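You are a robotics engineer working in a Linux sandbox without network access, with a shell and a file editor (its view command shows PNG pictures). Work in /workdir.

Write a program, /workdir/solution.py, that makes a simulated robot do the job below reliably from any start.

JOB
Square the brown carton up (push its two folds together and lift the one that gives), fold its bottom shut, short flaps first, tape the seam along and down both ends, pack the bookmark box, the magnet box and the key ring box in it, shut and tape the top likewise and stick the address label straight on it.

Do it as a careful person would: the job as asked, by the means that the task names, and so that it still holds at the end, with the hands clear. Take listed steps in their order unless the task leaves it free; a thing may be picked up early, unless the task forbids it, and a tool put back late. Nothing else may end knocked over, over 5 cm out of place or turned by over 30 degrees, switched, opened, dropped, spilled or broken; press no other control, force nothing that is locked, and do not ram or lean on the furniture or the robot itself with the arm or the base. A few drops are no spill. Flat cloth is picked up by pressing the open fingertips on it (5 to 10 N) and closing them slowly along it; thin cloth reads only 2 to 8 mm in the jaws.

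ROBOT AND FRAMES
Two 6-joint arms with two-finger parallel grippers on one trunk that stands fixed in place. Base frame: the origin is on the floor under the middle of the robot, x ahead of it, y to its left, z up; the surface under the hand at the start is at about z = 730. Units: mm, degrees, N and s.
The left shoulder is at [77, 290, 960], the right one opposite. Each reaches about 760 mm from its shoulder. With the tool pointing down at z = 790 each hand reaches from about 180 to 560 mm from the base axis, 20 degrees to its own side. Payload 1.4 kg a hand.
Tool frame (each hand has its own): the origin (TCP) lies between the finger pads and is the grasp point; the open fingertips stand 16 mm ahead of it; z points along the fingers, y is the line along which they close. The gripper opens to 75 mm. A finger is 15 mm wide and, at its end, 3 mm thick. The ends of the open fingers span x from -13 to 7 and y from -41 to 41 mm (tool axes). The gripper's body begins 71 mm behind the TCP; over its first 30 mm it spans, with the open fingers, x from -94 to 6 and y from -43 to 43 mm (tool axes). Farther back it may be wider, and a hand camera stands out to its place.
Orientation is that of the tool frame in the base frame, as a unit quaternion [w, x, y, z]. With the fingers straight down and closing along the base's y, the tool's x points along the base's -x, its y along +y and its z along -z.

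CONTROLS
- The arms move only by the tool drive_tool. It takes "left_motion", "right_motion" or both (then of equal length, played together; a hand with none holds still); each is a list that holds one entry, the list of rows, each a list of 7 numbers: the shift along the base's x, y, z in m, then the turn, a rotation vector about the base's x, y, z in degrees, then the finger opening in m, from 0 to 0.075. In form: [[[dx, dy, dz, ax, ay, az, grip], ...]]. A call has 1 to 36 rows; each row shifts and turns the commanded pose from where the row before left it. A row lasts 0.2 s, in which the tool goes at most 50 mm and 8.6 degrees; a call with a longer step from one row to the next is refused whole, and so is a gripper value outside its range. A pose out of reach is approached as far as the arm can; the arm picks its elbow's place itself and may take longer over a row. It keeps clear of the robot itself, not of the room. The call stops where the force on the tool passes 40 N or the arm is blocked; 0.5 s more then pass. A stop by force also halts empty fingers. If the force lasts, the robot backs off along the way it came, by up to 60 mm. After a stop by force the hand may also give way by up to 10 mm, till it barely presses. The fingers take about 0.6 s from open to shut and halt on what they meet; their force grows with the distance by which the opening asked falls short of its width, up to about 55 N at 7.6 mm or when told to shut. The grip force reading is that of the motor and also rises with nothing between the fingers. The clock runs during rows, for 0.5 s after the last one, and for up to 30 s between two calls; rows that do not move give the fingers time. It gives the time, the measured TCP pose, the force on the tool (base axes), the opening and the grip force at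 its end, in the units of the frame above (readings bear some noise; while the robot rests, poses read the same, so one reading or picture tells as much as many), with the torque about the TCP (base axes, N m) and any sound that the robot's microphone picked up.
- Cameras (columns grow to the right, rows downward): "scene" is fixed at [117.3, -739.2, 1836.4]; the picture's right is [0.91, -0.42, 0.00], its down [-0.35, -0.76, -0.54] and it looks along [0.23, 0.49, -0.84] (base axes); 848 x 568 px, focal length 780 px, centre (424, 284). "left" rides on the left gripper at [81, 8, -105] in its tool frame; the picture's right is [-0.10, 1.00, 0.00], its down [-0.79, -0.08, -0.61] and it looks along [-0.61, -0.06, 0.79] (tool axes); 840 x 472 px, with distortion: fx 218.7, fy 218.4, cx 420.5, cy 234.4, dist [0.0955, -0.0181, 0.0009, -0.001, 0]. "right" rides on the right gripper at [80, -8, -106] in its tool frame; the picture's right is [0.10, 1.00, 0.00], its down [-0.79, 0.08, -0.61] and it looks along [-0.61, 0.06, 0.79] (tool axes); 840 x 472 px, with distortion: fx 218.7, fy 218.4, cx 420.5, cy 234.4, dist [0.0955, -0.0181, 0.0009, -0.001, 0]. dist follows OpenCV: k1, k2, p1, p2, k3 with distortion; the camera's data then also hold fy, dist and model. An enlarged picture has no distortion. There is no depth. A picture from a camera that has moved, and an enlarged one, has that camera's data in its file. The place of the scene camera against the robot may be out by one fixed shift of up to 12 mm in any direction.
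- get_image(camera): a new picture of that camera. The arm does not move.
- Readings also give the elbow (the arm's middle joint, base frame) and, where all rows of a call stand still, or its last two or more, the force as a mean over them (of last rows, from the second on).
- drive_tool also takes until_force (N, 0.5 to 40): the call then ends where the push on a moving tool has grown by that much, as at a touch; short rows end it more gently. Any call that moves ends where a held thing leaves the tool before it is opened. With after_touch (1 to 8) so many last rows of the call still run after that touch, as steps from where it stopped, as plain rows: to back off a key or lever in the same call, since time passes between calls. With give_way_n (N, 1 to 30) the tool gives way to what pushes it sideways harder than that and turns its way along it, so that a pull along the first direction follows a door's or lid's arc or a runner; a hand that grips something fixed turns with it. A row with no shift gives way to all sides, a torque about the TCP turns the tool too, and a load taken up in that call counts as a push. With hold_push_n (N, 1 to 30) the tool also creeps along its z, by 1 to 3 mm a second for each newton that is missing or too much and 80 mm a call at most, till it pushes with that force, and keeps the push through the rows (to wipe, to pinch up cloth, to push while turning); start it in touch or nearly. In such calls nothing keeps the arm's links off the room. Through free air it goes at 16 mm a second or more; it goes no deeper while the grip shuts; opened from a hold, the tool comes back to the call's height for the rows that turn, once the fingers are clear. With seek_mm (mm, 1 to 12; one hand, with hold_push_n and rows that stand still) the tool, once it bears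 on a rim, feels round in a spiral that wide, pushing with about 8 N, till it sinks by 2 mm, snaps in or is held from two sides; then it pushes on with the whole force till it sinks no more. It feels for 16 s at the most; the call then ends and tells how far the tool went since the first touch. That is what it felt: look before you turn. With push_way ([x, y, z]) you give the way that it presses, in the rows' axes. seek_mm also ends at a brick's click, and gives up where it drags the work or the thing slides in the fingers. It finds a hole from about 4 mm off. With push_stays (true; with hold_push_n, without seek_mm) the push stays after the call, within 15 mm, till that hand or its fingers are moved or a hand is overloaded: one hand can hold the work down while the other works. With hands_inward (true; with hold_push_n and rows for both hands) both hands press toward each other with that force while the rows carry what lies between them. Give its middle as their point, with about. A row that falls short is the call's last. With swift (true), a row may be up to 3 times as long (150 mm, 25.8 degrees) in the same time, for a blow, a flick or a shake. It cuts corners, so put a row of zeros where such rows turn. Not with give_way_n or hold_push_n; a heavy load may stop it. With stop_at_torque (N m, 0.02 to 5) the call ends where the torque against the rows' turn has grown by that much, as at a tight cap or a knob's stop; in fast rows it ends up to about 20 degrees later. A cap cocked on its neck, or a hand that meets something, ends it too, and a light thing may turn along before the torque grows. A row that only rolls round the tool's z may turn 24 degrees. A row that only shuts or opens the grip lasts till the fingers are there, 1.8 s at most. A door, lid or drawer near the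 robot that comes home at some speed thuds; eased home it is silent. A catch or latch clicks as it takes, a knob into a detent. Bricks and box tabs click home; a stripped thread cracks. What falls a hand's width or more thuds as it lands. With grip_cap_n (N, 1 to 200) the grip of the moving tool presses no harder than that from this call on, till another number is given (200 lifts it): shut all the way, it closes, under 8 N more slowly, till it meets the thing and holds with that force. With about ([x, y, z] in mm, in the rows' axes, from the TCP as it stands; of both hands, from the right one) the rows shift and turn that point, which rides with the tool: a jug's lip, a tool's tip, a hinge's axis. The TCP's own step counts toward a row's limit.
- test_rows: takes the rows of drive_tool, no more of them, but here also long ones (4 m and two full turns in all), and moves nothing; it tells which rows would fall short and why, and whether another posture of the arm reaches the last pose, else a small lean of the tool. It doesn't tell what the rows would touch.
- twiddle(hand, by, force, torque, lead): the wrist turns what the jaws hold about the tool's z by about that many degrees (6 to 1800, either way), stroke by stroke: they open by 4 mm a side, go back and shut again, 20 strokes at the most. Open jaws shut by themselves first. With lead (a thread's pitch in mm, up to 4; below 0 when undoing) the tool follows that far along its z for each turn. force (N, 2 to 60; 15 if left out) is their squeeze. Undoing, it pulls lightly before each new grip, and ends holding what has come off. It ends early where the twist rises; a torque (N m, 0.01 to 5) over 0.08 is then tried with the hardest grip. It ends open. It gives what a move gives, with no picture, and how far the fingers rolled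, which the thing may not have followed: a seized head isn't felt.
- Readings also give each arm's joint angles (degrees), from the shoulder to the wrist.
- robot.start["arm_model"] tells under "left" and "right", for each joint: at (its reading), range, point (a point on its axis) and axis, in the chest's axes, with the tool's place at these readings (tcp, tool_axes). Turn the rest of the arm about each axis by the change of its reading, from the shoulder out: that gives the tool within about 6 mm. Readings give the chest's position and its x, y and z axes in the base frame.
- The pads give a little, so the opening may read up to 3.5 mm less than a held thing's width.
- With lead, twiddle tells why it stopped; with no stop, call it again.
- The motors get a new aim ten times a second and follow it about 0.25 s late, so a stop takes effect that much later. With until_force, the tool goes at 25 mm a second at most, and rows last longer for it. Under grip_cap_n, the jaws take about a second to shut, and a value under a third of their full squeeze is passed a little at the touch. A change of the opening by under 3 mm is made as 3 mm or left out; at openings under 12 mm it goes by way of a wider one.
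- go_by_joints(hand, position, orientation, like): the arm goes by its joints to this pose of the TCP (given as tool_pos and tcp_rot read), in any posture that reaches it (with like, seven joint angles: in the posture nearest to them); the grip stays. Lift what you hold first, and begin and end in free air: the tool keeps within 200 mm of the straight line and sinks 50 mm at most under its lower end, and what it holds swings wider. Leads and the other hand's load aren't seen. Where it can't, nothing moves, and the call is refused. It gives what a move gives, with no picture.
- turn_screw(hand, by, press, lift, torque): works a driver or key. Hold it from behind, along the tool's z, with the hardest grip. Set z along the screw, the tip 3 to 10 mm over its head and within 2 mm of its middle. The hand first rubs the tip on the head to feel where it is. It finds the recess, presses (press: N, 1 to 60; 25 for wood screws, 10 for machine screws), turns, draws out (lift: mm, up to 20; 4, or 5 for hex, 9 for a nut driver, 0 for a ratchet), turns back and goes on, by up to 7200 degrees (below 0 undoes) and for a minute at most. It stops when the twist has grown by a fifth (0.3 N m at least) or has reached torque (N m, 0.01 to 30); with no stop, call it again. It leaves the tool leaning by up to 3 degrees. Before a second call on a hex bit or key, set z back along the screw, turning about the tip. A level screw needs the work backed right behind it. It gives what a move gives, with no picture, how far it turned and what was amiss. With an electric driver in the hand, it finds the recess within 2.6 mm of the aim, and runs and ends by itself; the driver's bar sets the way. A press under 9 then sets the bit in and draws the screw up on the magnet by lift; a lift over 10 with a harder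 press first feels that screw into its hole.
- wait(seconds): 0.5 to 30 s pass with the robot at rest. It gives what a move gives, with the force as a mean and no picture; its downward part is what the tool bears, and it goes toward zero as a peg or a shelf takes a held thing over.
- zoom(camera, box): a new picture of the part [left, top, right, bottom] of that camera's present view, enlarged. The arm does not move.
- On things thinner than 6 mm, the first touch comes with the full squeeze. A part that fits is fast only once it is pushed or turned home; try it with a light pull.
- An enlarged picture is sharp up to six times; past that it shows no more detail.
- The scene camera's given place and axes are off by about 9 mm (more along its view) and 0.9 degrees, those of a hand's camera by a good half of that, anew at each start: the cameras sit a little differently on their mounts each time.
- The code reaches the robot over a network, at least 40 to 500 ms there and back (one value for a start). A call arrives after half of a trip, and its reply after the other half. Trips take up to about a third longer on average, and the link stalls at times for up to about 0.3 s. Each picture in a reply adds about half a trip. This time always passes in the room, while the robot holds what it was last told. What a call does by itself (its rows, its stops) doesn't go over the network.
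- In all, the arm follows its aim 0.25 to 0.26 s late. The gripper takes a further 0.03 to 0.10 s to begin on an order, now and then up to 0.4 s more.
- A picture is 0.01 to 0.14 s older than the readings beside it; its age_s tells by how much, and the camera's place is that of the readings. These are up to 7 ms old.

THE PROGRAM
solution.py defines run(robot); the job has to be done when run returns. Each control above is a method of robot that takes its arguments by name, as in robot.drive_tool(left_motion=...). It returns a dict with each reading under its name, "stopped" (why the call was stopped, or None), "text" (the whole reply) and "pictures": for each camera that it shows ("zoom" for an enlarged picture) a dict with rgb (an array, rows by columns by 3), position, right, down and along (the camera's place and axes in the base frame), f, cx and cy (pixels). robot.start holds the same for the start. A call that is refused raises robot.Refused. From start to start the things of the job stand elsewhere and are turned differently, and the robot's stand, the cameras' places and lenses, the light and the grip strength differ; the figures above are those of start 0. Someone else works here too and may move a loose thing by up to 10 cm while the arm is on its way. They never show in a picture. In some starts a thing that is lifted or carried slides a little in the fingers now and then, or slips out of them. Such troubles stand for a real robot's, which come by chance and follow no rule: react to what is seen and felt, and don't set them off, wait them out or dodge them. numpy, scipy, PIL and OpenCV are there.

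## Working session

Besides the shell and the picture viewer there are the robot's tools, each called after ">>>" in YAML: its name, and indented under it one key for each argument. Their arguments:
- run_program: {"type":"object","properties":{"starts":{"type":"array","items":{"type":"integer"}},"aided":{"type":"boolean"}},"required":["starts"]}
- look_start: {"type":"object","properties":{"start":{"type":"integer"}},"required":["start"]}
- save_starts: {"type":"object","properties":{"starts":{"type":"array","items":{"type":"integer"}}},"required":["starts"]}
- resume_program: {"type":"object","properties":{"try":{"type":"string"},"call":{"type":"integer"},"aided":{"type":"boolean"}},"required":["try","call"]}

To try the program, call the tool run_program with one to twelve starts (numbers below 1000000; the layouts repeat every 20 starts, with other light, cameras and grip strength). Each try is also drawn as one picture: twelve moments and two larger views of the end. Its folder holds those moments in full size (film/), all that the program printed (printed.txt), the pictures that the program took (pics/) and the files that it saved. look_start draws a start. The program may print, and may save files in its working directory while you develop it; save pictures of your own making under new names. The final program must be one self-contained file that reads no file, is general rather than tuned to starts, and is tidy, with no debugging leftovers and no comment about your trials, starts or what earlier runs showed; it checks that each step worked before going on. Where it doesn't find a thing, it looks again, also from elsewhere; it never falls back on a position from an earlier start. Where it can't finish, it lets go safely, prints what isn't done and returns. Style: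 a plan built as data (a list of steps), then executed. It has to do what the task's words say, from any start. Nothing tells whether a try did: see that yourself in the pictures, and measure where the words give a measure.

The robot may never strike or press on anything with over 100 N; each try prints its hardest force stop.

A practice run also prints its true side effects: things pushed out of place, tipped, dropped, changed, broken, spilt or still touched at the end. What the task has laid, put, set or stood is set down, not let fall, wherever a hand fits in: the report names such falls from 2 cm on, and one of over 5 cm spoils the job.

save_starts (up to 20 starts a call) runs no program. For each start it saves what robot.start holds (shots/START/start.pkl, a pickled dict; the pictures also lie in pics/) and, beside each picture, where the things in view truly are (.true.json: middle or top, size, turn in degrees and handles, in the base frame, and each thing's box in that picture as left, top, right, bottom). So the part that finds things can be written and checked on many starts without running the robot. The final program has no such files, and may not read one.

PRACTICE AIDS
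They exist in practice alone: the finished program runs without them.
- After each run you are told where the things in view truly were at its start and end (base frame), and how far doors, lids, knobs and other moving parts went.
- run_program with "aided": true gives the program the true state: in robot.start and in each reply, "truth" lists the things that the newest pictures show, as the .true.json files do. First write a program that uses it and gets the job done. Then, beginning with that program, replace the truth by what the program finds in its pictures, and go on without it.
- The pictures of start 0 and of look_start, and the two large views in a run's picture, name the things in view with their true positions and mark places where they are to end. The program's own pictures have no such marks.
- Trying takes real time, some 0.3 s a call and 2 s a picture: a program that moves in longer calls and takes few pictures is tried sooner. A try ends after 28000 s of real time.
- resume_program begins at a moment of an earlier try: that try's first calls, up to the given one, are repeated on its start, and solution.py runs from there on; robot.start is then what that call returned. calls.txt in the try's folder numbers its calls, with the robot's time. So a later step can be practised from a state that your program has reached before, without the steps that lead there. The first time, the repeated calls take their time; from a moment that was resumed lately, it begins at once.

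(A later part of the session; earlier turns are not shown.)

```bash
cd /workdir/dev; for f in c1 c2 c3 c4 c5 c6 c7; do echo "## $f"; cat $f.py; done; cat dry L Z mont.py hdr.py
```

```text
## c1
def cframe(b):
    t=b.truth['brown carton']; Q=Rz(t['yaw']+90); return V(*t['centre'][:2],730)+Q@[0,110,0],Q
def arc(th): t=np.radians(th); return V(0,160*(1-np.cos(t)),160*np.sin(t))
def crack(b):
    A,Q=cframe(b)
    RL=Q@Ry(-27)@tool(-90); RR=Q@Rx(22)@tool(0)
    pl=A+Q@[-144,-125,0]-RL@TIP; pr=A+Q@[-55,-392,0]-RR@TIP
    b.go(dict(left=(pl+[0,0,150],RL,0),right=(pr+[0,0,150],RR,0)),dict(left=(pl+[0,0,15],),right=(pr+[0,0,15],)),tag='over')
    touch(b,'right'); shift(b,'right',[0,0,2])
    touch(b,'left'); shift(b,'left',[0,0,7]); shift(b,'left',[20,0,0],v=4)
    touch(b,'left'); p,R=b.pose('left'); b.go(dict(left=loaded('left',p+[0,0,-1],R,[0,0,-16])))
    b.go(dict(right=(b.cmd['right'][0]+[-2,18,0],)),v=3,tag='right in')
    p0=b.cmd['right'][0]
    b.go(*[dict(right=(p0+Q@(arc(th)+[-4,5,0]),)) for th in(5,10,15,20,25,30,35)],v=6,tag='crack')
    b.go(*[dict(right=(p0+Q@(arc(th)+[-4,0,0]),)) for th in(30,25,20,15,10)],dict(right=(p0+Q@[0,-20,15],)),v=8,tag='back')
    shift(b,'left',[-10,0,60],tag='free')
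## c2
def square(b,top=177,slide=140):
    A,Q=cframe(b); th0=b.truth['left wall']['now']
    RL=Q@Rx(-30)@tool(0); RR=lambda th:Q@Rx(np.interp(th,[10,45,90,170],[40,50,40,10]))@tool(0,np.interp(th,[10,80,130,170],[0,20,20,5]))
    L=A+Q@[0,10,0]; C=A+Q@[0,-380,3.4]
    def right(th,pre,off=0):
        t=np.radians(th); d=unit([0,220+160*np.cos(t),-160*np.sin(t)]) if th<=90 else V(0,.8,-.6) if th<110 else V(0,0,-1)
        depth=np.interp(th,[10,50,90,120,170],[13,12,10,7,0])
        return (C+Q@(arc(th)+pre*d+[0,off,0])-RR(th)@[3,0,16-depth],RR(th),18)
    p=right(th0,-22)[0]
    b.go(dict(left=(L+[0,0,70]-RL@TIP,RL),right=(p+[0,0,60],RR(th0),18)),dict(left=(L+[0,0,15]-RL@TIP,),right=(p+[0,0,3],)),tag='folds')
    touch(b,'left'); shift(b,'left',[0,0,-1.5])
    for th in(th0,15,30,45,60,75,86):
        b.go(dict(right=right(th,np.interp(th,[10,90],[18,12]))),v=8,tag=f'th{th}')
        if th==30 and b.truth['left wall']['now']<15: b.look(); return
    b.go({h:(b.cmd[h][0]+Q@[0,-slide,0],) for h in H},v=10,tag='slide')
    b.go(dict(left=(b.cmd['left'][0]+[0,25,15],)),dict(left=(b.cmd['left'][0]+[0,250,170],)),tag='left off')
    A,Q=cframe(b); C=A+Q@[0,-380,3.4]
    for peak in(150,top):
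        for th in[t for t in(100,115,130,150,165,177) if t<=peak]:
            b.go(dict(right=right(th,np.interp(th,[90,120],[6,2]))),v=10,tag=f'th{th}')
        b.go(*[dict(right=right(th,0)) for th in(165,150,130,115,100,90,80) if th<peak],v=12,tag=f'back')
        b.go(dict(right=(b.cmd['right'][0]+[0,-30,30],)),tag='off'); b.wait(2); b.show('w')
        if peak<top: b.go(dict(right=right(b.truth['left wall']['now'],0)),dict(right=right(88,4)),v=8)
## c3
def box(c,R,half): return (np.asarray(c,float),np.asarray(R,float),np.asarray(half,float))
PLATE=box([0,0,868],np.eye(3),[140,410,25]); TABLE=box([500,0,680],np.eye(3),[900,900,50])
def gap_to(P,B):
    d=np.abs((P[:,:3]-B[0])@B[1])-B[2]
    return (np.linalg.norm(np.maximum(d,0),axis=1)+np.minimum(d.max(1),0)-P[:,3]).min()
_FIN=np.array([[x,1.5+(16-z)*.11,z,1.5+(16-z)*.11] for z in range(13,-72,-8) for x in np.arange(4,-13-(16-z)*.93,-9.)])
_BODY=np.array([[x,y,-86,15] for x in(-80,-56,-32,-8) for y in(-29,0,29)]+[[45,0,-108,10],[20,0,-108,10],[-44,0,-125,38]],float)
def hull(h,p,R,g,q):
    F=_FIN+[0,g/2,0,0]
    L=np.vstack([F,F*[1,-1,1,1],_BODY,[81,8 if h=='left' else -8,-105,20]]); L[:,:3]=L[:,:3]@R.T+p
    _,e,w4,w5,_=fk(h,q,True)[2]
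    A=[[*w5,40],[*w4,45],[*(w4+w5)/2,42]]+[[*(e+(w4-e)*t),38] for t in(0,.25,.5,.75)]
    return np.vstack([L,A])
def slack(h,p,R,g,obs):
    q,m=ik(h,p,R)
    if q is None or m<0: return m-20
    P=hull(h,p,R,g,q)
    return min(m,*[gap_to(P,B) for B in[PLATE,TABLE,*obs]])
def tube_boxes(c,R,th=90,ends=(131,131)):
    """carton frame: x along the tube (bottom at -x), y along the long wall, z from front to back wall"""
    o=[]; s=V(0,-np.cos(np.radians(th)),np.sin(np.radians(th))); x=V((ends[1]-ends[0])/2,0,0); L=sum(ends)/2
    for k in(1,-1):
        o.append(box(c+R@(x+k*81.7*s),R,[L,110,1.7]))
        o.append(box(c+R@(x+[0,k*111.7,0]),R@Rx(90-th),[L,1.7,80]))
    return o
def turn_path(c0,R0,c1,R1,lift,n=9):
    dr=rotvec(R1@R0.T); o=[(c0,R0)]
    for t in np.linspace(0,1,n):
        R=rv(dr*t)@R0; c=c0+(c1-c0)*t; c[2]=lift(R); o.append((c,R))
    return o+[(c1,R1)]
def side_grip(h,path,th,g,ends,at=(0,0),obs=()):
    k=1 if (path[0][1][1,1]>0)==(h=='left') else -1
    s=V(0,-np.cos(np.radians(th)),np.sin(np.radians(th))); n=k*V(0,s[2],-s[1]); best=(-1e9,)
    for beta in range(-180,180,15):
        u=np.cos(np.radians(beta))*s+V(-np.sin(np.radians(beta)),0,0)
        if (path[len(path)//2][1]@u)[2]<.3: continue
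        for i in(40,50,60,70):
            z=-n*np.sin(np.radians(i))-u*np.cos(np.radians(i))
            for side in(1,-1):
                Rt=frame(z,side*n); tip=V(7,0,16) if side<0 else V(-13,0,12); pt=V(at[0],k*110,0)+at[1]*s+3.4*n-Rt@tip
                m=1e9
                for c,R in path:
                    m=min(m,slack(h,c+R@pt,R@Rt,g,obs))
                    if m<best[0]: break
                else:
                    q=ik(h,c+R@pt,R@Rt)[0]
                    if q is not None: m=min(m,20+min(gap_to(hull(h,c+R@pt,R@Rt,g,q),B) for B in tube_boxes(c,R,th,ends))*3)
                    if m>best[0]: best=(m,pt,Rt,V(0,k,0),beta,i,side)
    return best
def lowest(R,th,ends):
    s=V(0,-np.cos(np.radians(th)),np.sin(np.radians(th)))
    return -min((R@(V(x,y,0)+k*83.4*s))[2] for x in(-ends[0],ends[1]) for y in(113,-113) for k in(1,-1))
def leaflet(x): return box(V(x,-200,730)+Ry(20)@[20,0,135],Ry(20),[20,230,135])
def pinches(th,end=-1):
    s=V(0,-np.cos(np.radians(th)),np.sin(np.radians(th))); X=V(-end,0,0)
    for name,o,e,offs,k in(('left',V(127*end,111.7,0),s,(-50,-25,0,25,50),1),('right',V(127*end,-111.7,0),s,(-50,-25,0,25,50),3),('back',V(131*end,0,0)+81.7*s,V(0,1,0),(-80,-40,0,40,80),0)):
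        for a in offs:
            for ga in range(-60,61,15):
                z=np.cos(np.radians(ga))*X+np.sin(np.radians(ga))*e; w=np.cross(np.cross(X,e),z)
                for side in(1,-1): yield (name,a,ga,side),k,o+a*e+24*X-16*z,frame(z,side*w)
def pinch_plan(h,path,th,ends,obs,g=36):
    best=(-1e9,); c,R=path[0]; TB=tube_boxes(c,R,th,ends)
    for name,k,pt,Rt in pinches(th):
        p,Rr=c+R@pt,R@Rt; q,m=ik(h,p,Rr)
        if q is None or m<max(best[0],0): continue
        P=hull(h,p,Rr,g,q); m=min(m,*[10+2*gap_to(P,B) for B in TB],slack(h,p-30*Rr[:,2],Rr,g,obs))
        for c2,R2 in path:
            if m<best[0]: break
            m=min(m,slack(h,c2+R2@pt,R2@Rt,0,obs))
        if m>best[0]: best=(m,pt,Rt,name)
    return best
## c4
def carton(b):
    """centre of the tube, its axes and shear from the truth"""
    T=b.truth; th=T['left wall']['now']; c=(V(*T['left wall']['centre'])+T['right wall']['centre'])/2
    x=-unit(T['left wall']['axis']); y=V(*T['left wall']['centre'])-T['right wall']['centre']
    y=unit(y-x*(x@y)); s=V(0,-np.cos(np.radians(th)),np.sin(np.radians(th)))
    y=rv(x*np.degrees(np.arctan2(-1.7*2*np.cos(np.radians(th)),223)))@y
    return c,np.column_stack([x,y,np.cross(x,y)]),th
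def turn(b,c1,R1,ends,th=None,g=40,sq=8,at=(0,0)):
    c0,R0,th0=carton(b); th=th or th0; lo=lambda R:730+lowest(R,th,ends)
    c0[2]=lo(R0)
    path=turn_path(c0,R0,V(*c1,lo(R1)),R1,lambda R:lo(R)+18)
    G={h:side_grip(h,path,th,g,ends,at) for h in H}; print([(round(r[0]),r[4:]) for r in G.values()])
    def hands(c,R,d,up=0):
        if d<0: return {h:(*loaded(h,c+R@(G[h][1]-2*G[h][3]),R@G[h][2],R@G[h][3]*d),g) for h in H}
        return {h:(c+R@(G[h][1]+d*G[h][3])+[0,0,up],R@G[h][2],g) for h in H}
    b.go(hands(c0,R0,45,110),tag='above'); b.go(hands(c0,R0,45),hands(c0,R0,15),tag='beside')
    b.go(hands(c0,R0,-sq),v=6,tag='squeeze',lax=True); print(carton(b)[0],rotvec(carton(b)[1]@R0.T))
    for k in((1,2),(3,4,5,6),(7,8,9),(10,)):
        b.go(*[hands(*path[i],-sq) for i in k],v=12,w=5,tag='turn'); c,R,_=carton(b); print('   err',c-path[k[-1]][0],rotvec(R@path[k[-1]][1].T))
        if np.linalg.norm(c-path[k[-1]][0])>40: b.look(); raise RuntimeError('lost')
    b.go(hands(*path[-1],10),v=8,lax=True); b.go(hands(*path[-1],45),tag='let go'); b.go(hands(*path[-1],60,90),tag='up')
## c5
def stand_path(c0,R0,th,ends,spot,yaw1,a,ga,m,side=1,deep=32):
    """hand poses and tube poses for raising the tube by its upper flap"""
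    s=V(0,-np.cos(np.radians(th)),np.sin(np.radians(th))); pin=V(-ends[0]+deep,a,0)+81.7*s
    z=Rz(ga)@V(1,0,0); Rt=frame(z,side*np.cross([0,0,1],z))
    yaw0=np.degrees(np.arctan2(R0[1,0],R0[0,0])); p0=c0+R0@pin; R1=Rz(yaw1)@Ry(90); p1=V(*spot,0)+R1@pin; o=[]
    for tau,k,up in((0,0,0),(10,0,2),(20,0,5),(30,0,10),(45,0,22),(60,.2,30),(75,.6,30),(90,1,20)):
        Y=Rz(yaw0+(yaw1-yaw0)*k); R=Y@Ry(tau); p=p0+(p1-p0)*tau/90; p[2]=730+lowest(R,th,ends)+(R@pin)[2]+up
        o.append((p,Y@Ry(max(tau,m))@Rt,p-R@pin,R))
    return o
def stand_plan(h,c0,R0,th,ends,spot,yaw1,m,obs=()):
    best=(-1e9,); TB=tube_boxes(c0,R0,th,ends)
    for a in(0,30,60):
        for ga in range(-60,-14,15):
            P=stand_path(c0,R0,th,ends,spot,yaw1,a,ga,m); p,R=P[0][:2]; q,k=ik(h,p,R)
            if q is None or k<best[0]: continue
            k=min(k,slack(h,p-55*R[:,2],R,60,obs),*[10+2*gap_to(hull(h,p,R,60,q),B) for B in TB])
            for p,R,_,_ in P:
                if k<best[0]: break
                k=min(k,slack(h,p,R,20,obs))
            if k>best[0]: best=(k,a,ga)
    return best
def stand(b,spot,yaw1):
    c0,R0,th=carton(b); h='left'
    for m in(20,25,30,35,40,45,50):
        k,*G=stand_plan(h,c0,R0,th,(131,131),spot,yaw1,m)
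        if k>10: break
    print('plan',m,k,G); P=stand_path(c0,R0,th,(131,131),spot,yaw1,*G,m); p,R=P[0][:2]
    travel(b,left=(p-90*R[:,2]+[0,0,20],R,62)); b.go({h:(p-55*R[:,2],)},{h:(p,)},{h:(None,None,45)},tag='at flap')
    b.go({h:(None,None,0)},grip_cap_n=7,tag='pinch')
    b.go(*[{h:(p,R,0)} for p,R,_,_ in P[1:4]],v=9,tag='raise'); cc,RR,_=carton(b); print('   err',cc-P[3][2],rotvec(RR@P[3][3].T))
    for p,R,c,Rc in P[4:]:
        b.go({h:(p,R,0)},v=15,grip_cap_n=30,tag='raise'); cc,RR,_=carton(b); print('   err',cc-c,rotvec(RR@Rc.T))
        if not DRY and np.linalg.norm(cc-c)>70: b.look(); raise RuntimeError('lost')
    b.look(); shift(b,h,[0,0,-18],v=4,tag='down'); b.go({h:(None,None,40)},lax=True); b.go({h:(b.cmd[h][0]+[0,0,55],Rz(yaw1)@Ry(-15)@Rz(-yaw1)@R)},tag='free'); print(carton(b))
## c6
def upright(b):
    """middle of the upright carton; axes: x across (away), y along the seam (left), z up"""
    T=b.truth; l,r=V(*T['left wall']['centre']),V(*T['right wall']['centre']); d=l-r
    if d[1]<0: d=-d
    return (l+r)/2,Rz(np.degrees(np.arctan2(d[1],d[0]))-90)
def pick(h,way,cands,g):
    """way: (tip, obstacles)"""
    best=(-1e9,)
    for key,R in cands:
        m=1e9
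        for p,obs in way:
            m=min(m,slack(h,p-R@TIP,R,g,()))
            if m<max(best[0],0): break
            P=hull(h,p-R@TIP,R,g,ik(h,p-R@TIP,R)[0]); P=P[np.linalg.norm(P[:,:3]-p,axis=1)>22+g/2]
            m=min([m]+[10+gap_to(P,B) for B in obs])
        if m>best[0]: best=(m,key,R)
    print('pick',h,best[:2]); return best[2]
def fold(b,short,peak,r=60,g=0,off=0):
    c,Q=upright(b); yaw=np.degrees(np.arctan2(Q[1,0],Q[0,0])); half,top=(111.7,47) if short else (81.7,51)
    out={'left':Q[:,1] if short else Q[:,0]}; out['right']=-out['left']; side={'left':1,'right':-1}
    def pt(h,phi,lift):
        n=out[h]; co,si=cs(phi); return c+n*(half-r*si+lift*co)+V(0,0,top+r*co+lift*si)+(Q[:,0]*off if short else Q[:,1]*side[h]*off)
    def obs(h,phi):
        n=out[h]; co,si=cs(phi); d=V(0,0,co)-n*si
        o=[box(c+n*half+[0,0,top]+40*d,frame(d,np.cross([0,0,1],n)),[77 if short else 107,1.7,40])]
        if short: o+=[box(c+Q[:,0]*k*81.7,Q,[1.7,110,131]) for k in(1,-1)]+[box(c-n*100,Q,[300,100,500])]
        elif phi>45: o+=[box(c-n*100,Q,[100,300,500])]
        return o
    R={h:pick(h,[(pt(h,0,45)+[0,0,30],[])]+[(pt(h,f,3),obs(h,f)) for f in(45,90,peak)],[((az,t,ro),Q@tool(az,t,ro)) for az in range(-180,180,15) for t in(10,20,30,40,50) for ro in range(-90,91,30)],g) for h in H}
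    at=lambda phi,lift,up=0:{h:(pt(h,phi,lift)-R[h]@TIP+[0,0,up],R[h],g) for h in H}
    travel(b,**at(0,45,30)); b.go(at(0,45),at(0,20),tag='beside')
    for a,e in((0,30),(30,60),(60,90),(90,peak)):
        b.go(*[at(f,3) for f in np.linspace(a,e,4)[1:]],v=8,tag=f'fold{e}')
    b.look(); b.go(*[at(f,5) for f in(90,70)],at(70,5,60),v=10,tag='off'); b.wait(3); b.show('rest')
def shear(b,spot,yaw1,peak=150):
    c,Q=upright(b); th=b.truth['left wall']['now']; yaw=np.degrees(np.arctan2(Q[1,0],Q[0,0]))
    def at(c,yaw,th,up=0,g=0,back=0):
        R=tool(yaw+th-90,25); return {h:(V(c[0],c[1],730+258-22+up)+Rz(yaw)@[0,k*111.7,0]+Rz(yaw+th-90)@[-10,0,0]-back*R[:,2],R,g) for h,k in(('left',1),('right',-1))}
    travel(b,**at(c,yaw,th,15,75,50)); b.go(at(c,yaw,th,0,75),tag='at flaps'); b.go(at(c,yaw,th,0,0),grip_cap_n=200,tag='pinch')
    b.go(at(spot,0,90,8),v=15,tag='square')
    for t in(120,peak): b.go(at(spot,-(t-90)*.6,t,8),v=15,tag=f'shear{t}')
    b.look(); b.go(at(spot,-18,120,8),at(spot,yaw1,95,8),v=15,tag='back'); b.go(at(spot,yaw1,90,0),v=5,tag='down')
    b.go(at(spot,yaw1,90,0,70),lax=True); b.go(at(spot,yaw1,90,15,70,45),tag='free')
def carry(b,spot,yaw1):
    c,Q=upright(b); yaw=np.degrees(np.arctan2(Q[1,0],Q[0,0]))
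    def at(c,yaw,up=0,g=0,back=0):
        R=tool(yaw,25); return {h:(V(c[0],c[1],730+258-22+up)+Rz(yaw)@[-10,k*111.7,0]-back*R[:,2],Ry(-back*.3)@R,g) for h,k in(('left',1),('right',-1))}
    travel(b,**at(c,yaw,15,75,50)); b.go(at(c,yaw,0,75),tag='at flaps'); b.go(at(c,yaw,0,0),grip_cap_n=200,tag='pinch')
    b.go(at(c,yaw,8),at(spot,yaw1,8),v=15,tag='carry'); b.go(at(spot,yaw1,0),v=5,tag='down')
    b.go(at(spot,yaw1,0,70),lax=True); b.go(at(spot,yaw1,15,70,45),tag='free')
## c7
SIDE={'left':1,'right':-1}
def fold(b,short,peak,r=60,g=0,off=0,tilt=35,pitch=18,zc=None):
    c,Q=upright(b); half,top=(111.7,47) if short else (81.7,51)
    out={h:(Q[:,1] if short else Q[:,0])*k for h,k in SIDE.items()}
    def pt(h,phi,lift):
        n=out[h]; co,si=cs(phi); return c+n*(half-r*si+lift*co)+V(0,0,top+r*co+lift*si)+(Q[:,0]*off if short else Q[:,1]*SIDE[h]*off*min(1,max(0,phi-20)/30))
    R={h:(Q if k>0 else Rz(-12)@Q)@Ry(-pitch)@tool(-90*k,tilt) for h,k in SIDE.items()}
    at=lambda phi,lift,up=0:{h:(pt(h,phi,lift)-R[h]@TIP+[0,0,up],R[h],g) for h in H}
    travel(b,**at(0,40,45)); b.go(at(0,40),at(0,20),tag='beside')
    for a,e in((0,30),(30,60),(60,90),(90,peak)):
        b.go(*[at(f,3) for f in np.linspace(a,e,4)[1:]],v=8,tag=f'fold{e}')
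    b.look(); b.go(*[at(f,5) for f in(90,70)],at(70,5,75),v=10,tag='off'); b.wait(3); b.show('rest')
def longs(b,spot,yaw,ga=76):
    c,Q=upright(b)
    def B(k,phi,back=0,g=0):
        M=Q@Ry(-k*phi); R=M@tool(-90,ga); return (c+Q@[k*81.7,86,51]+M@[0,0,58]-back*R[:,2],R,g)
    def on(k,phi,lift,u,r=55): co,si=cs(phi); return c+Q@[k*(81.7-r*si+lift*co),u,51+r*co+lift*si]
    travel(b,right=PARK['right'],left=B(1,0,70,50)); b.go(dict(left=B(1,0,0,50))); b.go(dict(left=B(1,0)),tag='pinch')
    c0=c; y0=np.degrees(np.arctan2(Q[1,0],Q[0,0])); st=[]
    for t in np.linspace(0,1,6)[1:]: c=c0+(V(*spot,c0[2])-c0)*t; Q=Rz(y0+(yaw-y0)*t); st.append(dict(left=B(1,0)))
    b.go(*st,v=12,w=4); b.look(); b.show('moved')
    if not DRY: c2,Q2=upright(b); print(c2-c,rotvec(Q2@Q.T))
    else: b.truth['left wall']['centre']=c+Q@[0,111,0]; b.truth['right wall']['centre']=c-Q@[0,111,0]; b.note=lambda r:0; c2,Q2=c,Q
    RA=Q2@tool(0,15); pa=c2+Q2@[-35,0,47]-RA@TIP
    travel(b,right=(pa+Q@[-20,0,125],Q@tool(0,25),75)); b.go(dict(right=(pa+[0,0,35],RA)),dict(right=(pa+[0,0,-5],),v=10),tag='hold')
    b.go(*[dict(left=B(1,f)) for f in(10,20,30,42)],w=5,tag='42')
    RP=Q@Ry(-18)@tool(-90,0); A=lambda phi,lift,up=0:(on(1,phi,lift,-45,62)-RP@TIP+[0,0,up],RP,0)
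    b.go(dict(right=(pa+Q@[-10,0,110],Q@tool(0,22))),dict(left=B(1,54)),dict(left=B(1,66),right=A(66,5,70)),dict(right=A(66,5,10)),dict(right=A(66,-2),v=5),tag='A on')
    b.go(dict(left=B(1,66,0,26)),lax=True,tag='open'); b.go(dict(left=B(1,66,70,26)),tag='B off')
    b.go(dict(right=A(78,0)),dict(right=(*loaded('right',*A(90,2)[:2],[0,0,-8]),0)),v=8,tag='far90')
    c,Q=upright(b)
    travel(b,left=B(-1,0,70,50)); b.go(dict(left=B(-1,0,0,50))); b.go(dict(left=B(-1,0)),tag='pinch')
    b.go(*[dict(left=B(-1,f)) for f in(10,20,30,42)],w=5,tag='42'); b.go(*[dict(left=B(-1,f)) for f in(54,68)],w=5,tag='68'); b.look()
    b.go(*[dict(left=B(-1,f)) for f in(54,38)],w=5,tag='38')
    b.go(dict(left=B(-1,38,0,34)),lax=True,tag='open'); b.go(dict(left=B(-1,38,70,34)),tag='B off')
    c,Q=upright(b)
    RN=Q@tool(-90,40); N=lambda phi,lift,up=0,F=0:(*loaded('left',on(-1,phi,lift,72,62)+Q@[19,0,up]-RN@TIP,RN,Q@[F*cs(phi)[0],0,-F*cs(phi)[1]]),34)
    travel(b,left=N(36,20,45)); b.go(dict(left=N(36,15)))
    b.go(*[dict(left=N(f,2,0,F)) for f,F in((36,0),(48,1),(60,2.5))],v=8,tag='near60'); b.go(*[dict(left=N(f,2,0,F)) for f,F in((75,4),(90,6))],v=8,tag='near90')
    b.go(dict(left=N(90,5,0,12),right=(b.cmd['right'][0]+[0,0,10],)),v=4); shift(b,'right',[0,0,70]); b.show('held')
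#!/usr/bin/env python3
"""dry START | dry RUN INDEX : runs solution.py on a kinematic mock"""
import sys,os,traceback
sys.path.insert(0,'/workdir/dev')
from lay import *
from an import recs
class Mock:
    class Refused(Exception): pass
    def __init__(s,a):
        if len(a)==1: s.start=start(int(a[0])); T=truth(int(a[0]))
        else:
            R=recs(a[0]); k=int(a[1]); R=R[:k+1] if k!=-1 else R; s.start=dict(R[-1][0]); T={}
            for r,_ in R: T.update({t['name']:t for t in r.get('truth',[])})
            s.start['pictures']=start(7)['pictures']
        T.setdefault('teal tape gun',dict(name='teal tape gun',centre=[439,-498,759],yaw=3))
        s.start['truth']=[dict(t,name=n) for n,t in T.items()]; s.r=dict(s.start,text='',stopped=None)
    def drive_tool(s,**k):
        s.r=dict(s.r,stopped=None)
        for h in('left','right'):
            if h+'_motion' not in k: continue
            rows=k[h+'_motion'][0]; p=np.array(s.r[h+'_tool_pos']); R=quat2R(s.r[h+'_tcp_rot'])
            if 'until_force' in k: rows=rows[:max(1,len(rows)//2)]; s.r['stopped']='touch'
            for w in rows:
                assert np.linalg.norm(w[:3])<.0501 and np.linalg.norm(w[3:6])<8.61
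                p=p+np.array(w[:3])*1000; R=rv(w[3:6])@R; s.r[h+'_finger_gap']=w[6]*1000
            s.r[h+'_tool_pos']=p; s.r[h+'_tcp_rot']=R2quat(R)
        return s.r
    def go_by_joints(s,hand,position,orientation,**k):
        assert ik(hand,position,quat2R(orientation))[1]>0
        s.r=dict(s.r); s.r[hand+'_tool_pos']=position; s.r[hand+'_tcp_rot']=orientation; return s.r
    def wait(s,**k): return s.r
    def get_image(s,camera): return dict(pictures=s.start['pictures'])
    def zoom(s,camera,box): return dict(pictures=dict(zoom=s.start['pictures']['scene']))
m=Mock(sys.argv[1:]); os.makedirs('/tmp/dry',exist_ok=True); os.chdir('/tmp/dry')
g={'DRY':True}; exec(compile(open('/workdir/solution.py').read(),'solution.py','exec'),g)
try: g['run'](m); print('dry ok')
except Exception as e: print('DRY FAIL',repr(e)[:300],[f.lineno for f in traceback.extract_tb(e.__traceback__)])
#!/bin/bash
d=$(ls -td /workdir/runs/* | head -1); cat $(find $d -name log.txt) | sed 's/the force on the tool changed by as much.*/F/; s/\.0,/,/g; s/\.0]/]/g' | cut -c1-${1:-220}
#!/usr/bin/env python3
"""Z [kind] [cols] [scale] [slice] [run]: montage of one kind of picture of the last run"""
import sys,glob,os
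from PIL import Image,ImageDraw
a=sys.argv[1:]+[None]*5
run=sorted(glob.glob('/workdir/runs/*'),key=os.path.getmtime)[-1] if not a[4] else glob.glob(f'/workdir/runs/{a[4]}*')[0]
fs=sorted(f for k in (a[0] or 'zoom').split(',') for f in glob.glob(f'{run}/pics/*{k}.png')); cols=int(a[1] or 3); sc=float(a[2] or .5)
fs.sort(key=lambda f:int(os.path.basename(f).split('_')[0]))
if a[3]: fs=fs[slice(*[int(y) if y else None for y in a[3].split(':')])]
W=int(848*sc); Hh=max(int(Image.open(f).height*W/Image.open(f).width) for f in fs); Hh=min(Hh,int(568*sc))
im=Image.new('RGB',(W*cols,Hh*((len(fs)+cols-1)//cols)))
for i,f in enumerate(fs):
    b=Image.open(f).convert('RGB'); k=min(W/b.width,Hh/b.height); b=b.resize((int(b.width*k),int(b.height*k)),Image.LANCZOS).point(lambda v:255*(v/255)**.8)
    ImageDraw.Draw(b).text((3,3),os.path.basename(f),fill=(255,255,0)); im.paste(b,((i%cols)*W,(i//cols)*Hh))
im.save('/workdir/w/a.png'); print(run,len(fs),im.size)
#!/usr/bin/env python3
"""mont.py [run] [film|pics] [cols] [scale] [idx...] -> w/a.png"""
import sys,glob,os
from PIL import Image,ImageDraw
a=sys.argv[1:]
run=sorted(glob.glob('/workdir/runs/*'),key=os.path.getmtime)[-1] if not a or a[0]=='-' else glob.glob(f'/workdir/runs/{a[0]}*')[0]
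sub=a[1] if len(a)>1 else 'pics'; cols=int(a[2]) if len(a)>2 else 3; sc=float(a[3]) if len(a)>3 else .6
fs=sorted(glob.glob(f'{run}/{sub}/*.png'))
if sub=='pics': fs=[f for f in fs if not os.path.basename(f).startswith('000')]
if len(a)>4:
    sel=[]
    for x in a[4:]:
        if ':' in x: sel+=fs[slice(*[int(y) if y else None for y in x.split(':')])]
        else: sel.append(fs[int(x)])
    fs=sel
W,Hh=int(848*sc),int(568*sc)
im=Image.new('RGB',(W*cols,Hh*((len(fs)+cols-1)//cols)))
for i,f in enumerate(fs):
    b=Image.open(f).convert('RGB'); k=min(W/b.width,Hh/b.height); b=b.resize((int(b.width*k),int(b.height*k)),Image.LANCZOS).point(lambda v:255*(v/255)**.8)
    ImageDraw.Draw(b).text((3,3),os.path.basename(f),fill=(255,255,0)); im.paste(b,((i%cols)*W,(i//cols)*Hh))
im.save('/workdir/w/a.png'); print(run,len(fs),im.size)
from kin import *
import sys
exec(open('/workdir/dev/lib.py').read().replace("_log=open('log.txt','w')","_log=sys.stdout").replace("_rec=open('rec.pkl','wb')",""))
exec(open('/workdir/dev/c3.py').read())
```

```bash
cd /workdir; cat runs/049_start7/calls.txt | tail -25 | cut -c1-200; cat runs/049_start7/log.txt | cut -c1-220; ls runs/049_start7 runs/049_start7/film
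```

```text
169 268.4 s get_image
170 268.6 s zoom
171 270.5 s drive_tool
172 272.5 s drive_tool
173 272.7 s get_image
174 272.9 s get_image
175 273.2 s get_image
176 274.7 s drive_tool
177 276.4 s drive_tool
178 277.3 s drive_tool
179 277.5 s get_image
180 277.8 s get_image
181 279.1 s drive_tool
182 280.2 s drive_tool
183 281.2 s drive_tool
184 282.5 s drive_tool
185 282.6 s get_image
186 282.9 s get_image
187 284.4 s drive_tool
188 286.3 s drive_tool
189 288.0 s drive_tool
190 289.2 s drive_tool
191 290.7 s drive_tool
192 292.2 s drive_tool
193 292.4 s get_image
#1 start t=273 L[459.5 -57.8 926.8] F[-2.4  1.3 11.8] g0 R[ 263.1   61.3 1064.4] F[-1.8 -5.4 -2.1] g22 in[409.0, -98.0, 906.0] y-47 w89 b:90,90,90,90 t:?,0,?,2
off [ -1.2 -11.8   5. ] [-4.2 -3.3 -1.1]
  >> None 3 the left forearm leant on something, up to 7 N
#3  (135, 14, 50) at [  0.6 123.8  19.4] e [0.  0.1 1.2] dp [-0.4  0.   0. ] F [-2.  -2.1 -5.3] L [ 0.2  1.6 13.4]
#4  (140, -20, 50) at [ -1.3 129.  -14.2] e [ 5.1 -0.2  0.8] dp [ 0.5  7.7 -4.1] F [ 0.1  0.2 -4. ] L [-0.4  3.  13. ]
#5  (132, -22, 50) at [ -1.5 126.1 -20.6] e [ 3.1 -0.1  0.5] dp [ 1.5 11.9 -5.1] F [ 1.6  1.5 -4.2] L [-0.3  3.2 13.1]
    beside roller w,u,dz [  7.8 126.5 -23.1] rot [-52.8  -2.2   1.3] c [409.5 -98.5 861. ]
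  >> None 8 heard: rip
#8  (125, -22, 50) at [  0.3 122.8 -21.1] e [0.  0.1 1.1] dp [ 1.3 11.9 -5.7] F [-0.4  5.3 -4.2] L [-0.7  2.6 13.4]
  >> None 9 heard: rip
#9  (125, -8, 50) at [ -0.3 122.7  -9.8] e [ 0.  -0.2  0.1] dp [ 1.5 11.9 -4.4] F [ 0.   4.  -5.9] L [-0.8  1.5 12.9]
#10  (125, -25, 50) at [ -0.5 122.9 -21.6] e [0.  0.1 0. ] dp [ 1.9 11.9 -6.8] F [-1.   4.2 -2.7] L [-0.5  1.7 12.7]
  >> None 11 heard: rip
#11  (125, -42, 50) at [ -0.2 123.7 -42.1] e [0.  0.1 0.1] dp [ 2.  11.9 -6.7] F [-0.5  3.2 -3.2] L [ 0.4  1.3 13.6]
    wall roller w,u,dz [ 10.6 126.9 -44.1] rot [-49.9  -2.9   1.8] c [409.5 -98.5 861. ]
#14  (140, -42, 50) at [  2.  140.5 -44. ] e [ 0.  -0.2 -0.7] dp [ 0.6 11.9 -5.3] F [-0.3 -0.3 -4.3] L [ 0.3  0.6 13.1]
#15  (150, -42, 35) at [  1.8 150.9 -41.1] e [ 1.   0.1 -0. ] dp [-0.6 11.2 -5.9] F [ 1.4 -0.1 -5.3] L [ 0.3  2.9 12.6]
#16  (165, -42, 20) at [ -0.  164.7 -41.2] e [ 0.7 -0.1  0.1] dp [-0.6 11.5 -6.5] F [-0.1  0.5 -5.1] L [-0.2  2.3 13.4]
#17  (185, -30, 20) at [ -0.7 184.8 -30.6] e [ 0.1 -0.1 -0.3] dp [-0.1 11.6 -6.1] F [-0.6 -0.1 -4.9] L [ 0.2  1.7 14.1]
  >> None 18 the left forearm leant on something, up to 10 N
#18  (205, -10, 20) at [-22.4 181.3 -26. ] e [ 1.9 -3.3  4.7] dp [15.5 28.2  5.1] F [ -5.7 -10.  -11. ] L [-0.5  1.3 11.6]
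  >> None 19 the left forearm leant on something, up to 17 N | stopped in row 5 (right hand): the force on the tool passed its limit at 40 N (the readings are from after the stop); the commanded pose is now the measured 
#19 STOP stopped in row 5 (right hand): the force on the tool passed its limit at 40 N (the readings are from after the stop); the commanded pose is now the measured one t=292 L[459.7 -59.2 931.9] F[ 0.4  0.4 -0.2] g0 R[
runs/049_start7:
calls.txt
film
film.png
log.txt
pics
printed.txt
rec.pkl
solution.py

runs/049_start7/film:
00_231s.png
01_243s.png
02_256s.png
03_256s.png
04_270s.png
05_273s.png
06_273s.png
07_278s.png
08_283s.png
09_283s.png
10_292s.png
11_293s.png
```

```bash
cd /workdir/dev; cat > t26.py <<'E'
def run(robot):
    b=Bot(robot); b.look(); b.show('start'); c,Q=upright(b); G=Gun(b,c,Q)
    b.sync('left'); b.go(dict(left=(b.cmd['left'][0]+[0,0,70],))); travel(b,left=(V(480,330,1000),tool(10,25)),tag='L away')
    b.look(); c,Q=upright(b); G=Gun(b,c,Q); G.calib()
    for u,dz,ps in((150,-42,50),(150,-55,50),(150,-70,50),(150,-90,50),(160,-100,50),(180,-100,50),(200,-100,50)):
        G.go(u,dz,ps); b.look('right')
    b.look()
E
./mk c1.py c3.py c4.py c5.py c6.py c7.py c8.py t26.py; ./dry 049 7; cat /tmp/dry/log.txt | tail -20
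```

```text
dry ok
#1 start t=284 L[459.2 -58.5 926.9] F[-0.2  0.7 13.1] g0 R[ 233.7   89.  1014.7] F[ 0.  -0.4 -4.3] g22 in[409.0, -98.0, 906.0] y-47 w89 b:90,90,90,90 t:?,0,?,2
  >> None 2 
  >> L away 3 
#3 L away t=284 L[ 480.  330. 1000.] F[-0.2  0.7 13.1] g0 in[409.0, -98.0, 906.0] y-47 w89 b:90,90,90,90 t:?,0,?,2
off [0. 0. 0.] [0. 0. 0.]
  >> None 6 
#6  (150, -42, 50) at [ -2.6 147.7 -41.6] e [ 0.3 -0.2  0.6] dp [ 1.8  1.6 -0.3] F [-0.3 -0.3 -4.3] L [ 0.3  0.6 13.1]
  >> None 8 
#8  (150, -55, 50) at [ -0.6 149.5 -54.9] e [ 0.1 -0.1  0.3] dp [ 2.2  1.9 -0.3] F [-0.3 -0.3 -4.3] L [ 0.3  0.6 13.1]
  >> None 10 
#10  (150, -70, 50) at [ -0.1 149.9 -70. ] e [ 0.1 -0.   0.1] dp [ 2.2  2.  -0.3] F [-0.3 -0.3 -4.3] L [ 0.3  0.6 13.1]
  >> None 12 
#12  (150, -90, 50) at [  0.1 150.1 -90.1] e [ 0.  -0.   0.1] dp [ 2.2  1.9 -0.2] F [-0.3 -0.3 -4.3] L [ 0.3  0.6 13.1]
  >> None 14 
#14  (160, -100, 50) at [  -0.2  159.9 -100.2] e [ 0.  -0.1  0.1] dp [ 2.3  2.  -0.1] F [-0.3 -0.3 -4.3] L [ 0.3  0.6 13.1]
  >> None 16 
#16  (180, -100, 50) at [  -0.6  179.6 -100.1] e [ 0.1 -0.1  0.1] dp [ 2.7  2.3 -0. ] F [-0.3 -0.3 -4.3] L [ 0.3  0.6 13.1]
  >> None 18 
#18  (200, -100, 50) at [  -0.6  199.5 -100. ] e [ 0.1 -0.1  0.1] dp [ 3.2  2.6 -0. ] F [-0.3 -0.3 -4.3] L [ 0.3  0.6 13.1]
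```

```bash
cd /workdir; python3 dev/mont.py 049 film 2 0.8 8 9 10 11
```

```text
/workdir/runs/049_start7 4 (1356, 908)
```

View /workdir/w/a.png

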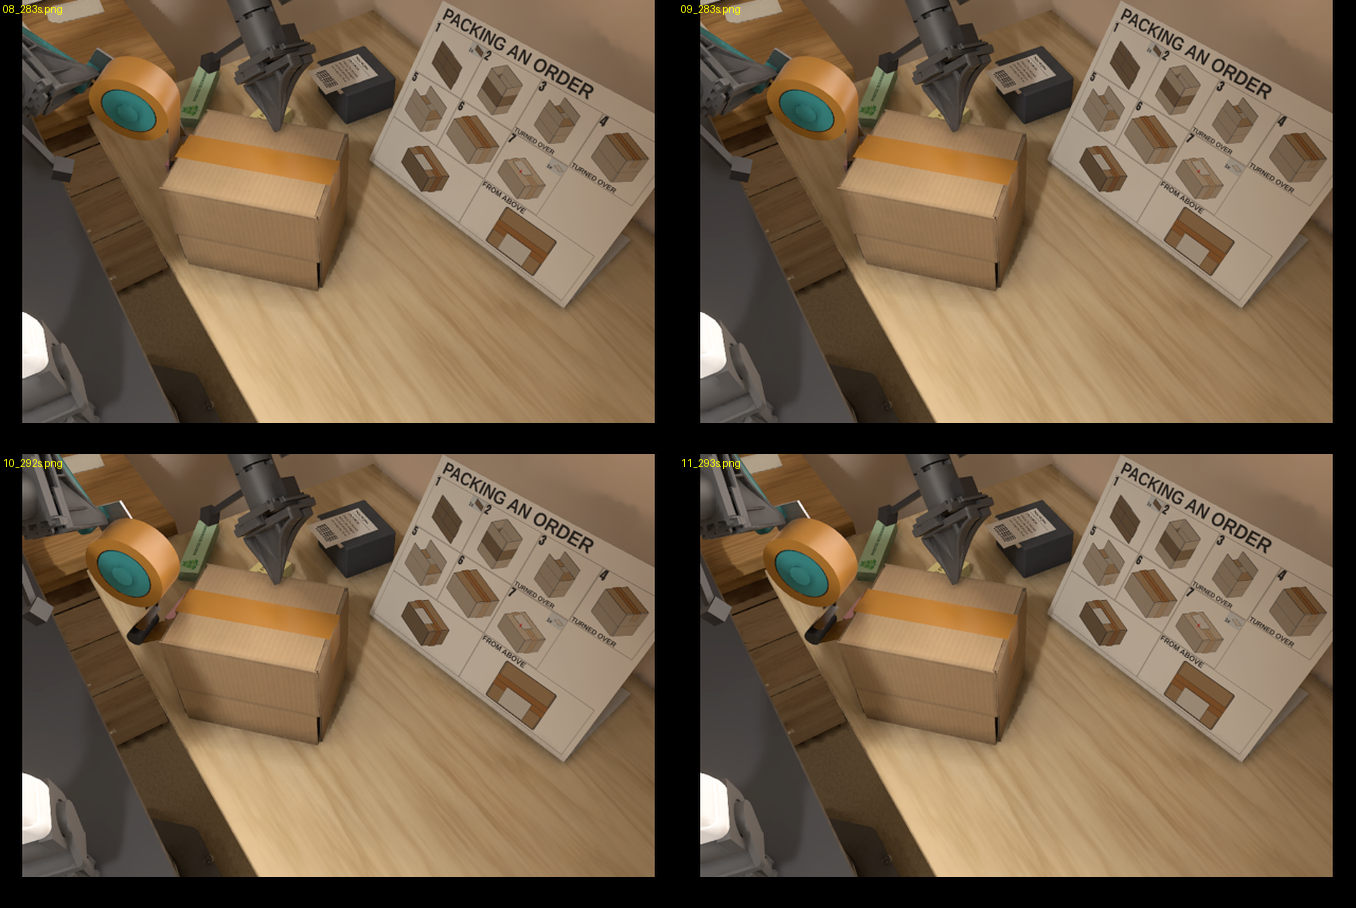

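```bash
cd /workdir/dev; cat > t26.py <<'E'
def run(robot):
    b=Bot(robot); b.look(); b.show('start'); c,Q=upright(b); G=Gun(b,c,Q)
    b.sync('left'); b.go(dict(left=(b.cmd['left'][0]+[0,0,70],))); travel(b,left=(V(480,330,1000),tool(10,25)),tag='L away')
    b.look(); c,Q=upright(b); G=Gun(b,c,Q); G.calib()
    for u,dz,ps in((140,-42,40),(140,-50,25),(138,-60,20),(138,-70,15),(138,-80,10),(138,-90,5),(138,-100,0),(170,-100,0)):
        G.go(u,dz,ps); b.look('right')
    b.look()
    for u,dz,ps in((200,-60,10),(200,20,10)): G.go(u,dz,ps)
    b.look(); b.look('right')
E
./mk c1.py c3.py c4.py c5.py c6.py c7.py c8.py t26.py; ./dry 049 7
```

```text
dry ok
```

>>> resume_program:
  try: "049_start7"
  call: 187
  aided: true

```text
start 7: the program ran to its end; ended at 309 s after 26 calls; force stops 0; side effects: order gun is still touched; picture: runs/050_start7/film.png
truly, at the start (base frame, mm): brown carton middle [443.0, -89.0, 732.0], turned -87.0 degrees; bookmark box middle [459.0, 279.0, 742.0], turned 51.0 degrees; brown carton inside top [399.0, -92.0, 813.0], turned -87.0 degrees; magnet box middle [523.0, 127.0, 746.0], turned 24.0 degrees; key ring box middle [373.0, 126.0, 744.0], turned -145.0 degrees; address label middle [695.0, 114.0, 805.0], turned -94.0 degrees; brown carton left bottom flap middle [354.0, -64.0, 738.0], turned to 0.0 degrees (shut 90.0, open 0.0); brown carton front bottom flap middle [352.0, -94.0, 732.0], turned to 0.0 degrees (shut 90.0, open 0.0); brown carton left wall middle [441.0, -59.0, 738.0], turned to 2.0 degrees (shut 90.0, open 0.0); brown carton back bottom flap middle [361.0, -254.0, 741.0], turned to 0.0 degrees (shut 90.0, open 0.0); brown carton right bottom flap middle [367.0, -284.0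, 735.0], turned to -0.0 degrees (shut 90.0, open 0.0); brown carton back wall middle [452.0, -249.0, 741.0], turned to 178.0 degrees (shut 90.0, open 0.0); brown carton left top flap middle [529.0, -54.0, 738.0], turned to 0.0 degrees (shut 90.0, open 0.0); brown carton front top flap middle [534.0, -84.0, 732.0], turned to 0.0 degrees (shut 90.0, open 0.0); brown carton right wall middle [454.0, -279.0, 735.0], turned to 2.0 degrees (shut 90.0, open 0.0); chipboard gift tag middle [170.0, 690.0, 761.0], turned 6.0 degrees
truly, at the end (base frame, mm): brown carton middle [409.0, -222.0, 861.0], turned -47.0 degrees; bookmark box middle [459.0, 279.0, 742.0], turned 51.0 degrees; brown carton inside top [469.0, -167.0, 906.0], turned -47.0 degrees; magnet box middle [523.0, 127.0, 746.0], turned 24.0 degrees; key ring box middle [373.0, 126.0, 744.0], turned -145.0 degrees; address label middle [695.0, 114.0, 805.0], turned -94.0 degrees; teal tape gun middle [291.0, 22.0, 1072.0], turned -50.0 degrees; brown carton left bottom flap middle [421.0, -115.0, 908.0], turned to 90.0 degrees (shut 90.0, open 0.0); brown carton left wall middle [394.0, -85.0, 861.0], turned to 89.1 degrees (shut 90.0, open 0.0); brown carton front bottom flap middle [439.0, -194.0, 912.0], turned to 90.2 degrees (shut 90.0, open 0.0); brown carton back bottom flap middle [501.0, -141.0, 912.0], turned to 90.2 degrees (shut 90.0, open 0.0); brown carton left top flap middle [394.0, -85.0, 774.0], turned to -0.0 degrees (shut 90.0, open 0.0); brown carton back wall middle [531.0, -113.0, 861.0], turned to 90.9 degrees (shut 90.0, open 0.0); brown carton right bottom flap middle [518.0, -220.0, 908.0], turned to 90.0 degrees (shut 90.0, open 0.0); label feeder middle [720.0, 112.0, 767.0],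 turned -94.0 degrees; chipboard gift tag middle [340.0, 690.0, 761.0], turned -7.0 degrees
truly, parts that move: brown carton left bottom flap turns from 90 (shut) to 0 (open) degrees: 0 at the start, 0 to 90 on the way, 90 at the end; brown carton front bottom flap turns from 90 (shut) to 0 (open) degrees: 0 at the start, 0 to 90.2 on the way, 90.2 at the end; brown carton left wall turns from 90 (shut) to 0 (open) degrees: 2 at the start, 2 to 89.1 on the way, 89.1 at the end; brown carton back bottom flap turns from 90 (shut) to 0 (open) degrees: 0 at the start, 0 to 90.3 on the way, 90.2 at the end; brown carton right bottom flap turns from 90 (shut) to 0 (open) degrees: -0 at the start, -0 to 90 on the way, 90 at the end; brown carton back wall turns from 90 (shut) to 0 (open) degrees: 178 at the start, 90.9 to 178 on the way, 90.9 at the end; brown carton left top flap turns from 90 (shut) to 0 (open) degrees: 0 at the start, 0 to 0 on the way, -0 at the end; brown carton front top flap turns from 90 (shut) to 0 (open) degrees: 0 at the start, 0 to 0.6 on the way, 0.6 at the end
```

```bash
cd /workdir; dev/L; dev/Z right,scene 3 0.55
```

```text
#1 start t=284 L[458.9 -58.6 926.9] F[-1.9  1.  12.8] g0 R[ 233.5   89.3 1014.6] F[ 0.  -1.2 -4.6] g22 in[409, -98, 906] y-47 w89 b:90,90,90,90 t:?,0,?,2
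#3 L away t=289 L[474.8 343.7 977.1] F[0.  0.  0.2] g0 in[409, -98, 906] y-47 w89 b:90,90,90,90 t:-0,0,1,2
off [  9.1 -14.2   3. ] [-2.7 -4.3  1.7]
#6  (140, -42, 40) at [  6.7 123.2 -37.8] e [ 5.1  1.5 -0.7] dp [-4.7 11.7 -3. ] F [ 0.8  0.4 -5.5] L [ 1. -1.  0.]
#8  (140, -50, 25) at [  3.7 134.  -46.9] e [ 2.6  0.9 -0.4] dp [-7.3 16.  -5.1] F [ 1.5  1.1 -5.2] L [ 0.6 -0.1  0.2]
#10  (138, -60, 20) at [  0.8 137.9 -58.9] e [ 1.1  0.  -0.8] dp [-7.9 16.  -5.9] F [ 1.9  1.1 -2.9] L [-0.4 -0.3 -0.3]
#12  (138, -70, 15) at [ -0.7 136.5 -70.1] e [ 0.8 -0.2 -0. ] dp [-7.4 17.1 -5.8] F [ 1.2  0.8 -2.5] L [ 0.8 -0.8 -1.2]
#14  (138, -80, 10) at [  0.4 137.8 -79.4] e [ 0.3  0.1 -0.3] dp [-7.6 17.2 -6.2] F [ 0.3  0.4 -4.2] L [-0.2 -0.9  0.4]
  >> None 16 heard: snap
#16  (138, -90, 5) at [ -2.6 136.7 -92.4] e [ 0.5 -0.4 -0.1] dp [-5.8 18.1 -4.6] F [ 0.2  0.2 -2.3] L [ 0.4 -0.6 -0.8]
#18  (138, -100, 0) at [  -3.5  139.6 -100.8] e [-0.2 -0.8 -0.5] dp [-3.4 17.  -4. ] F [ 0.8  0.5 -3.1] L [ 0.4  0.  -0.3]
#20  (170, -100, 0) at [  -3.6  169.  -102.6] e [ 0.2 -0.8 -0.3] dp [-0.8 17.6 -2.2] F [-1.5  0.  -4.8] L [ 1.3 -0.2  0. ]
#23  (200, -60, 10) at [  3.9 201.9 -58.6] e [-0.8  0.7  0.1] dp [-3.6 16.3 -3.2] F [-0.7 -0.3 -4.2] L [-0.4 -0.6 -0.5]
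#24  (200, 20, 10) at [  2.6 199.8  20.1] e [-0.2  0.4  0.2] dp [-5.4 16.4 -3.3] F [-0.7 -0.2 -5.1] L [-0.   0.6 -0.6]
/workdir/runs/050_start7 14 (1398, 1560)
```

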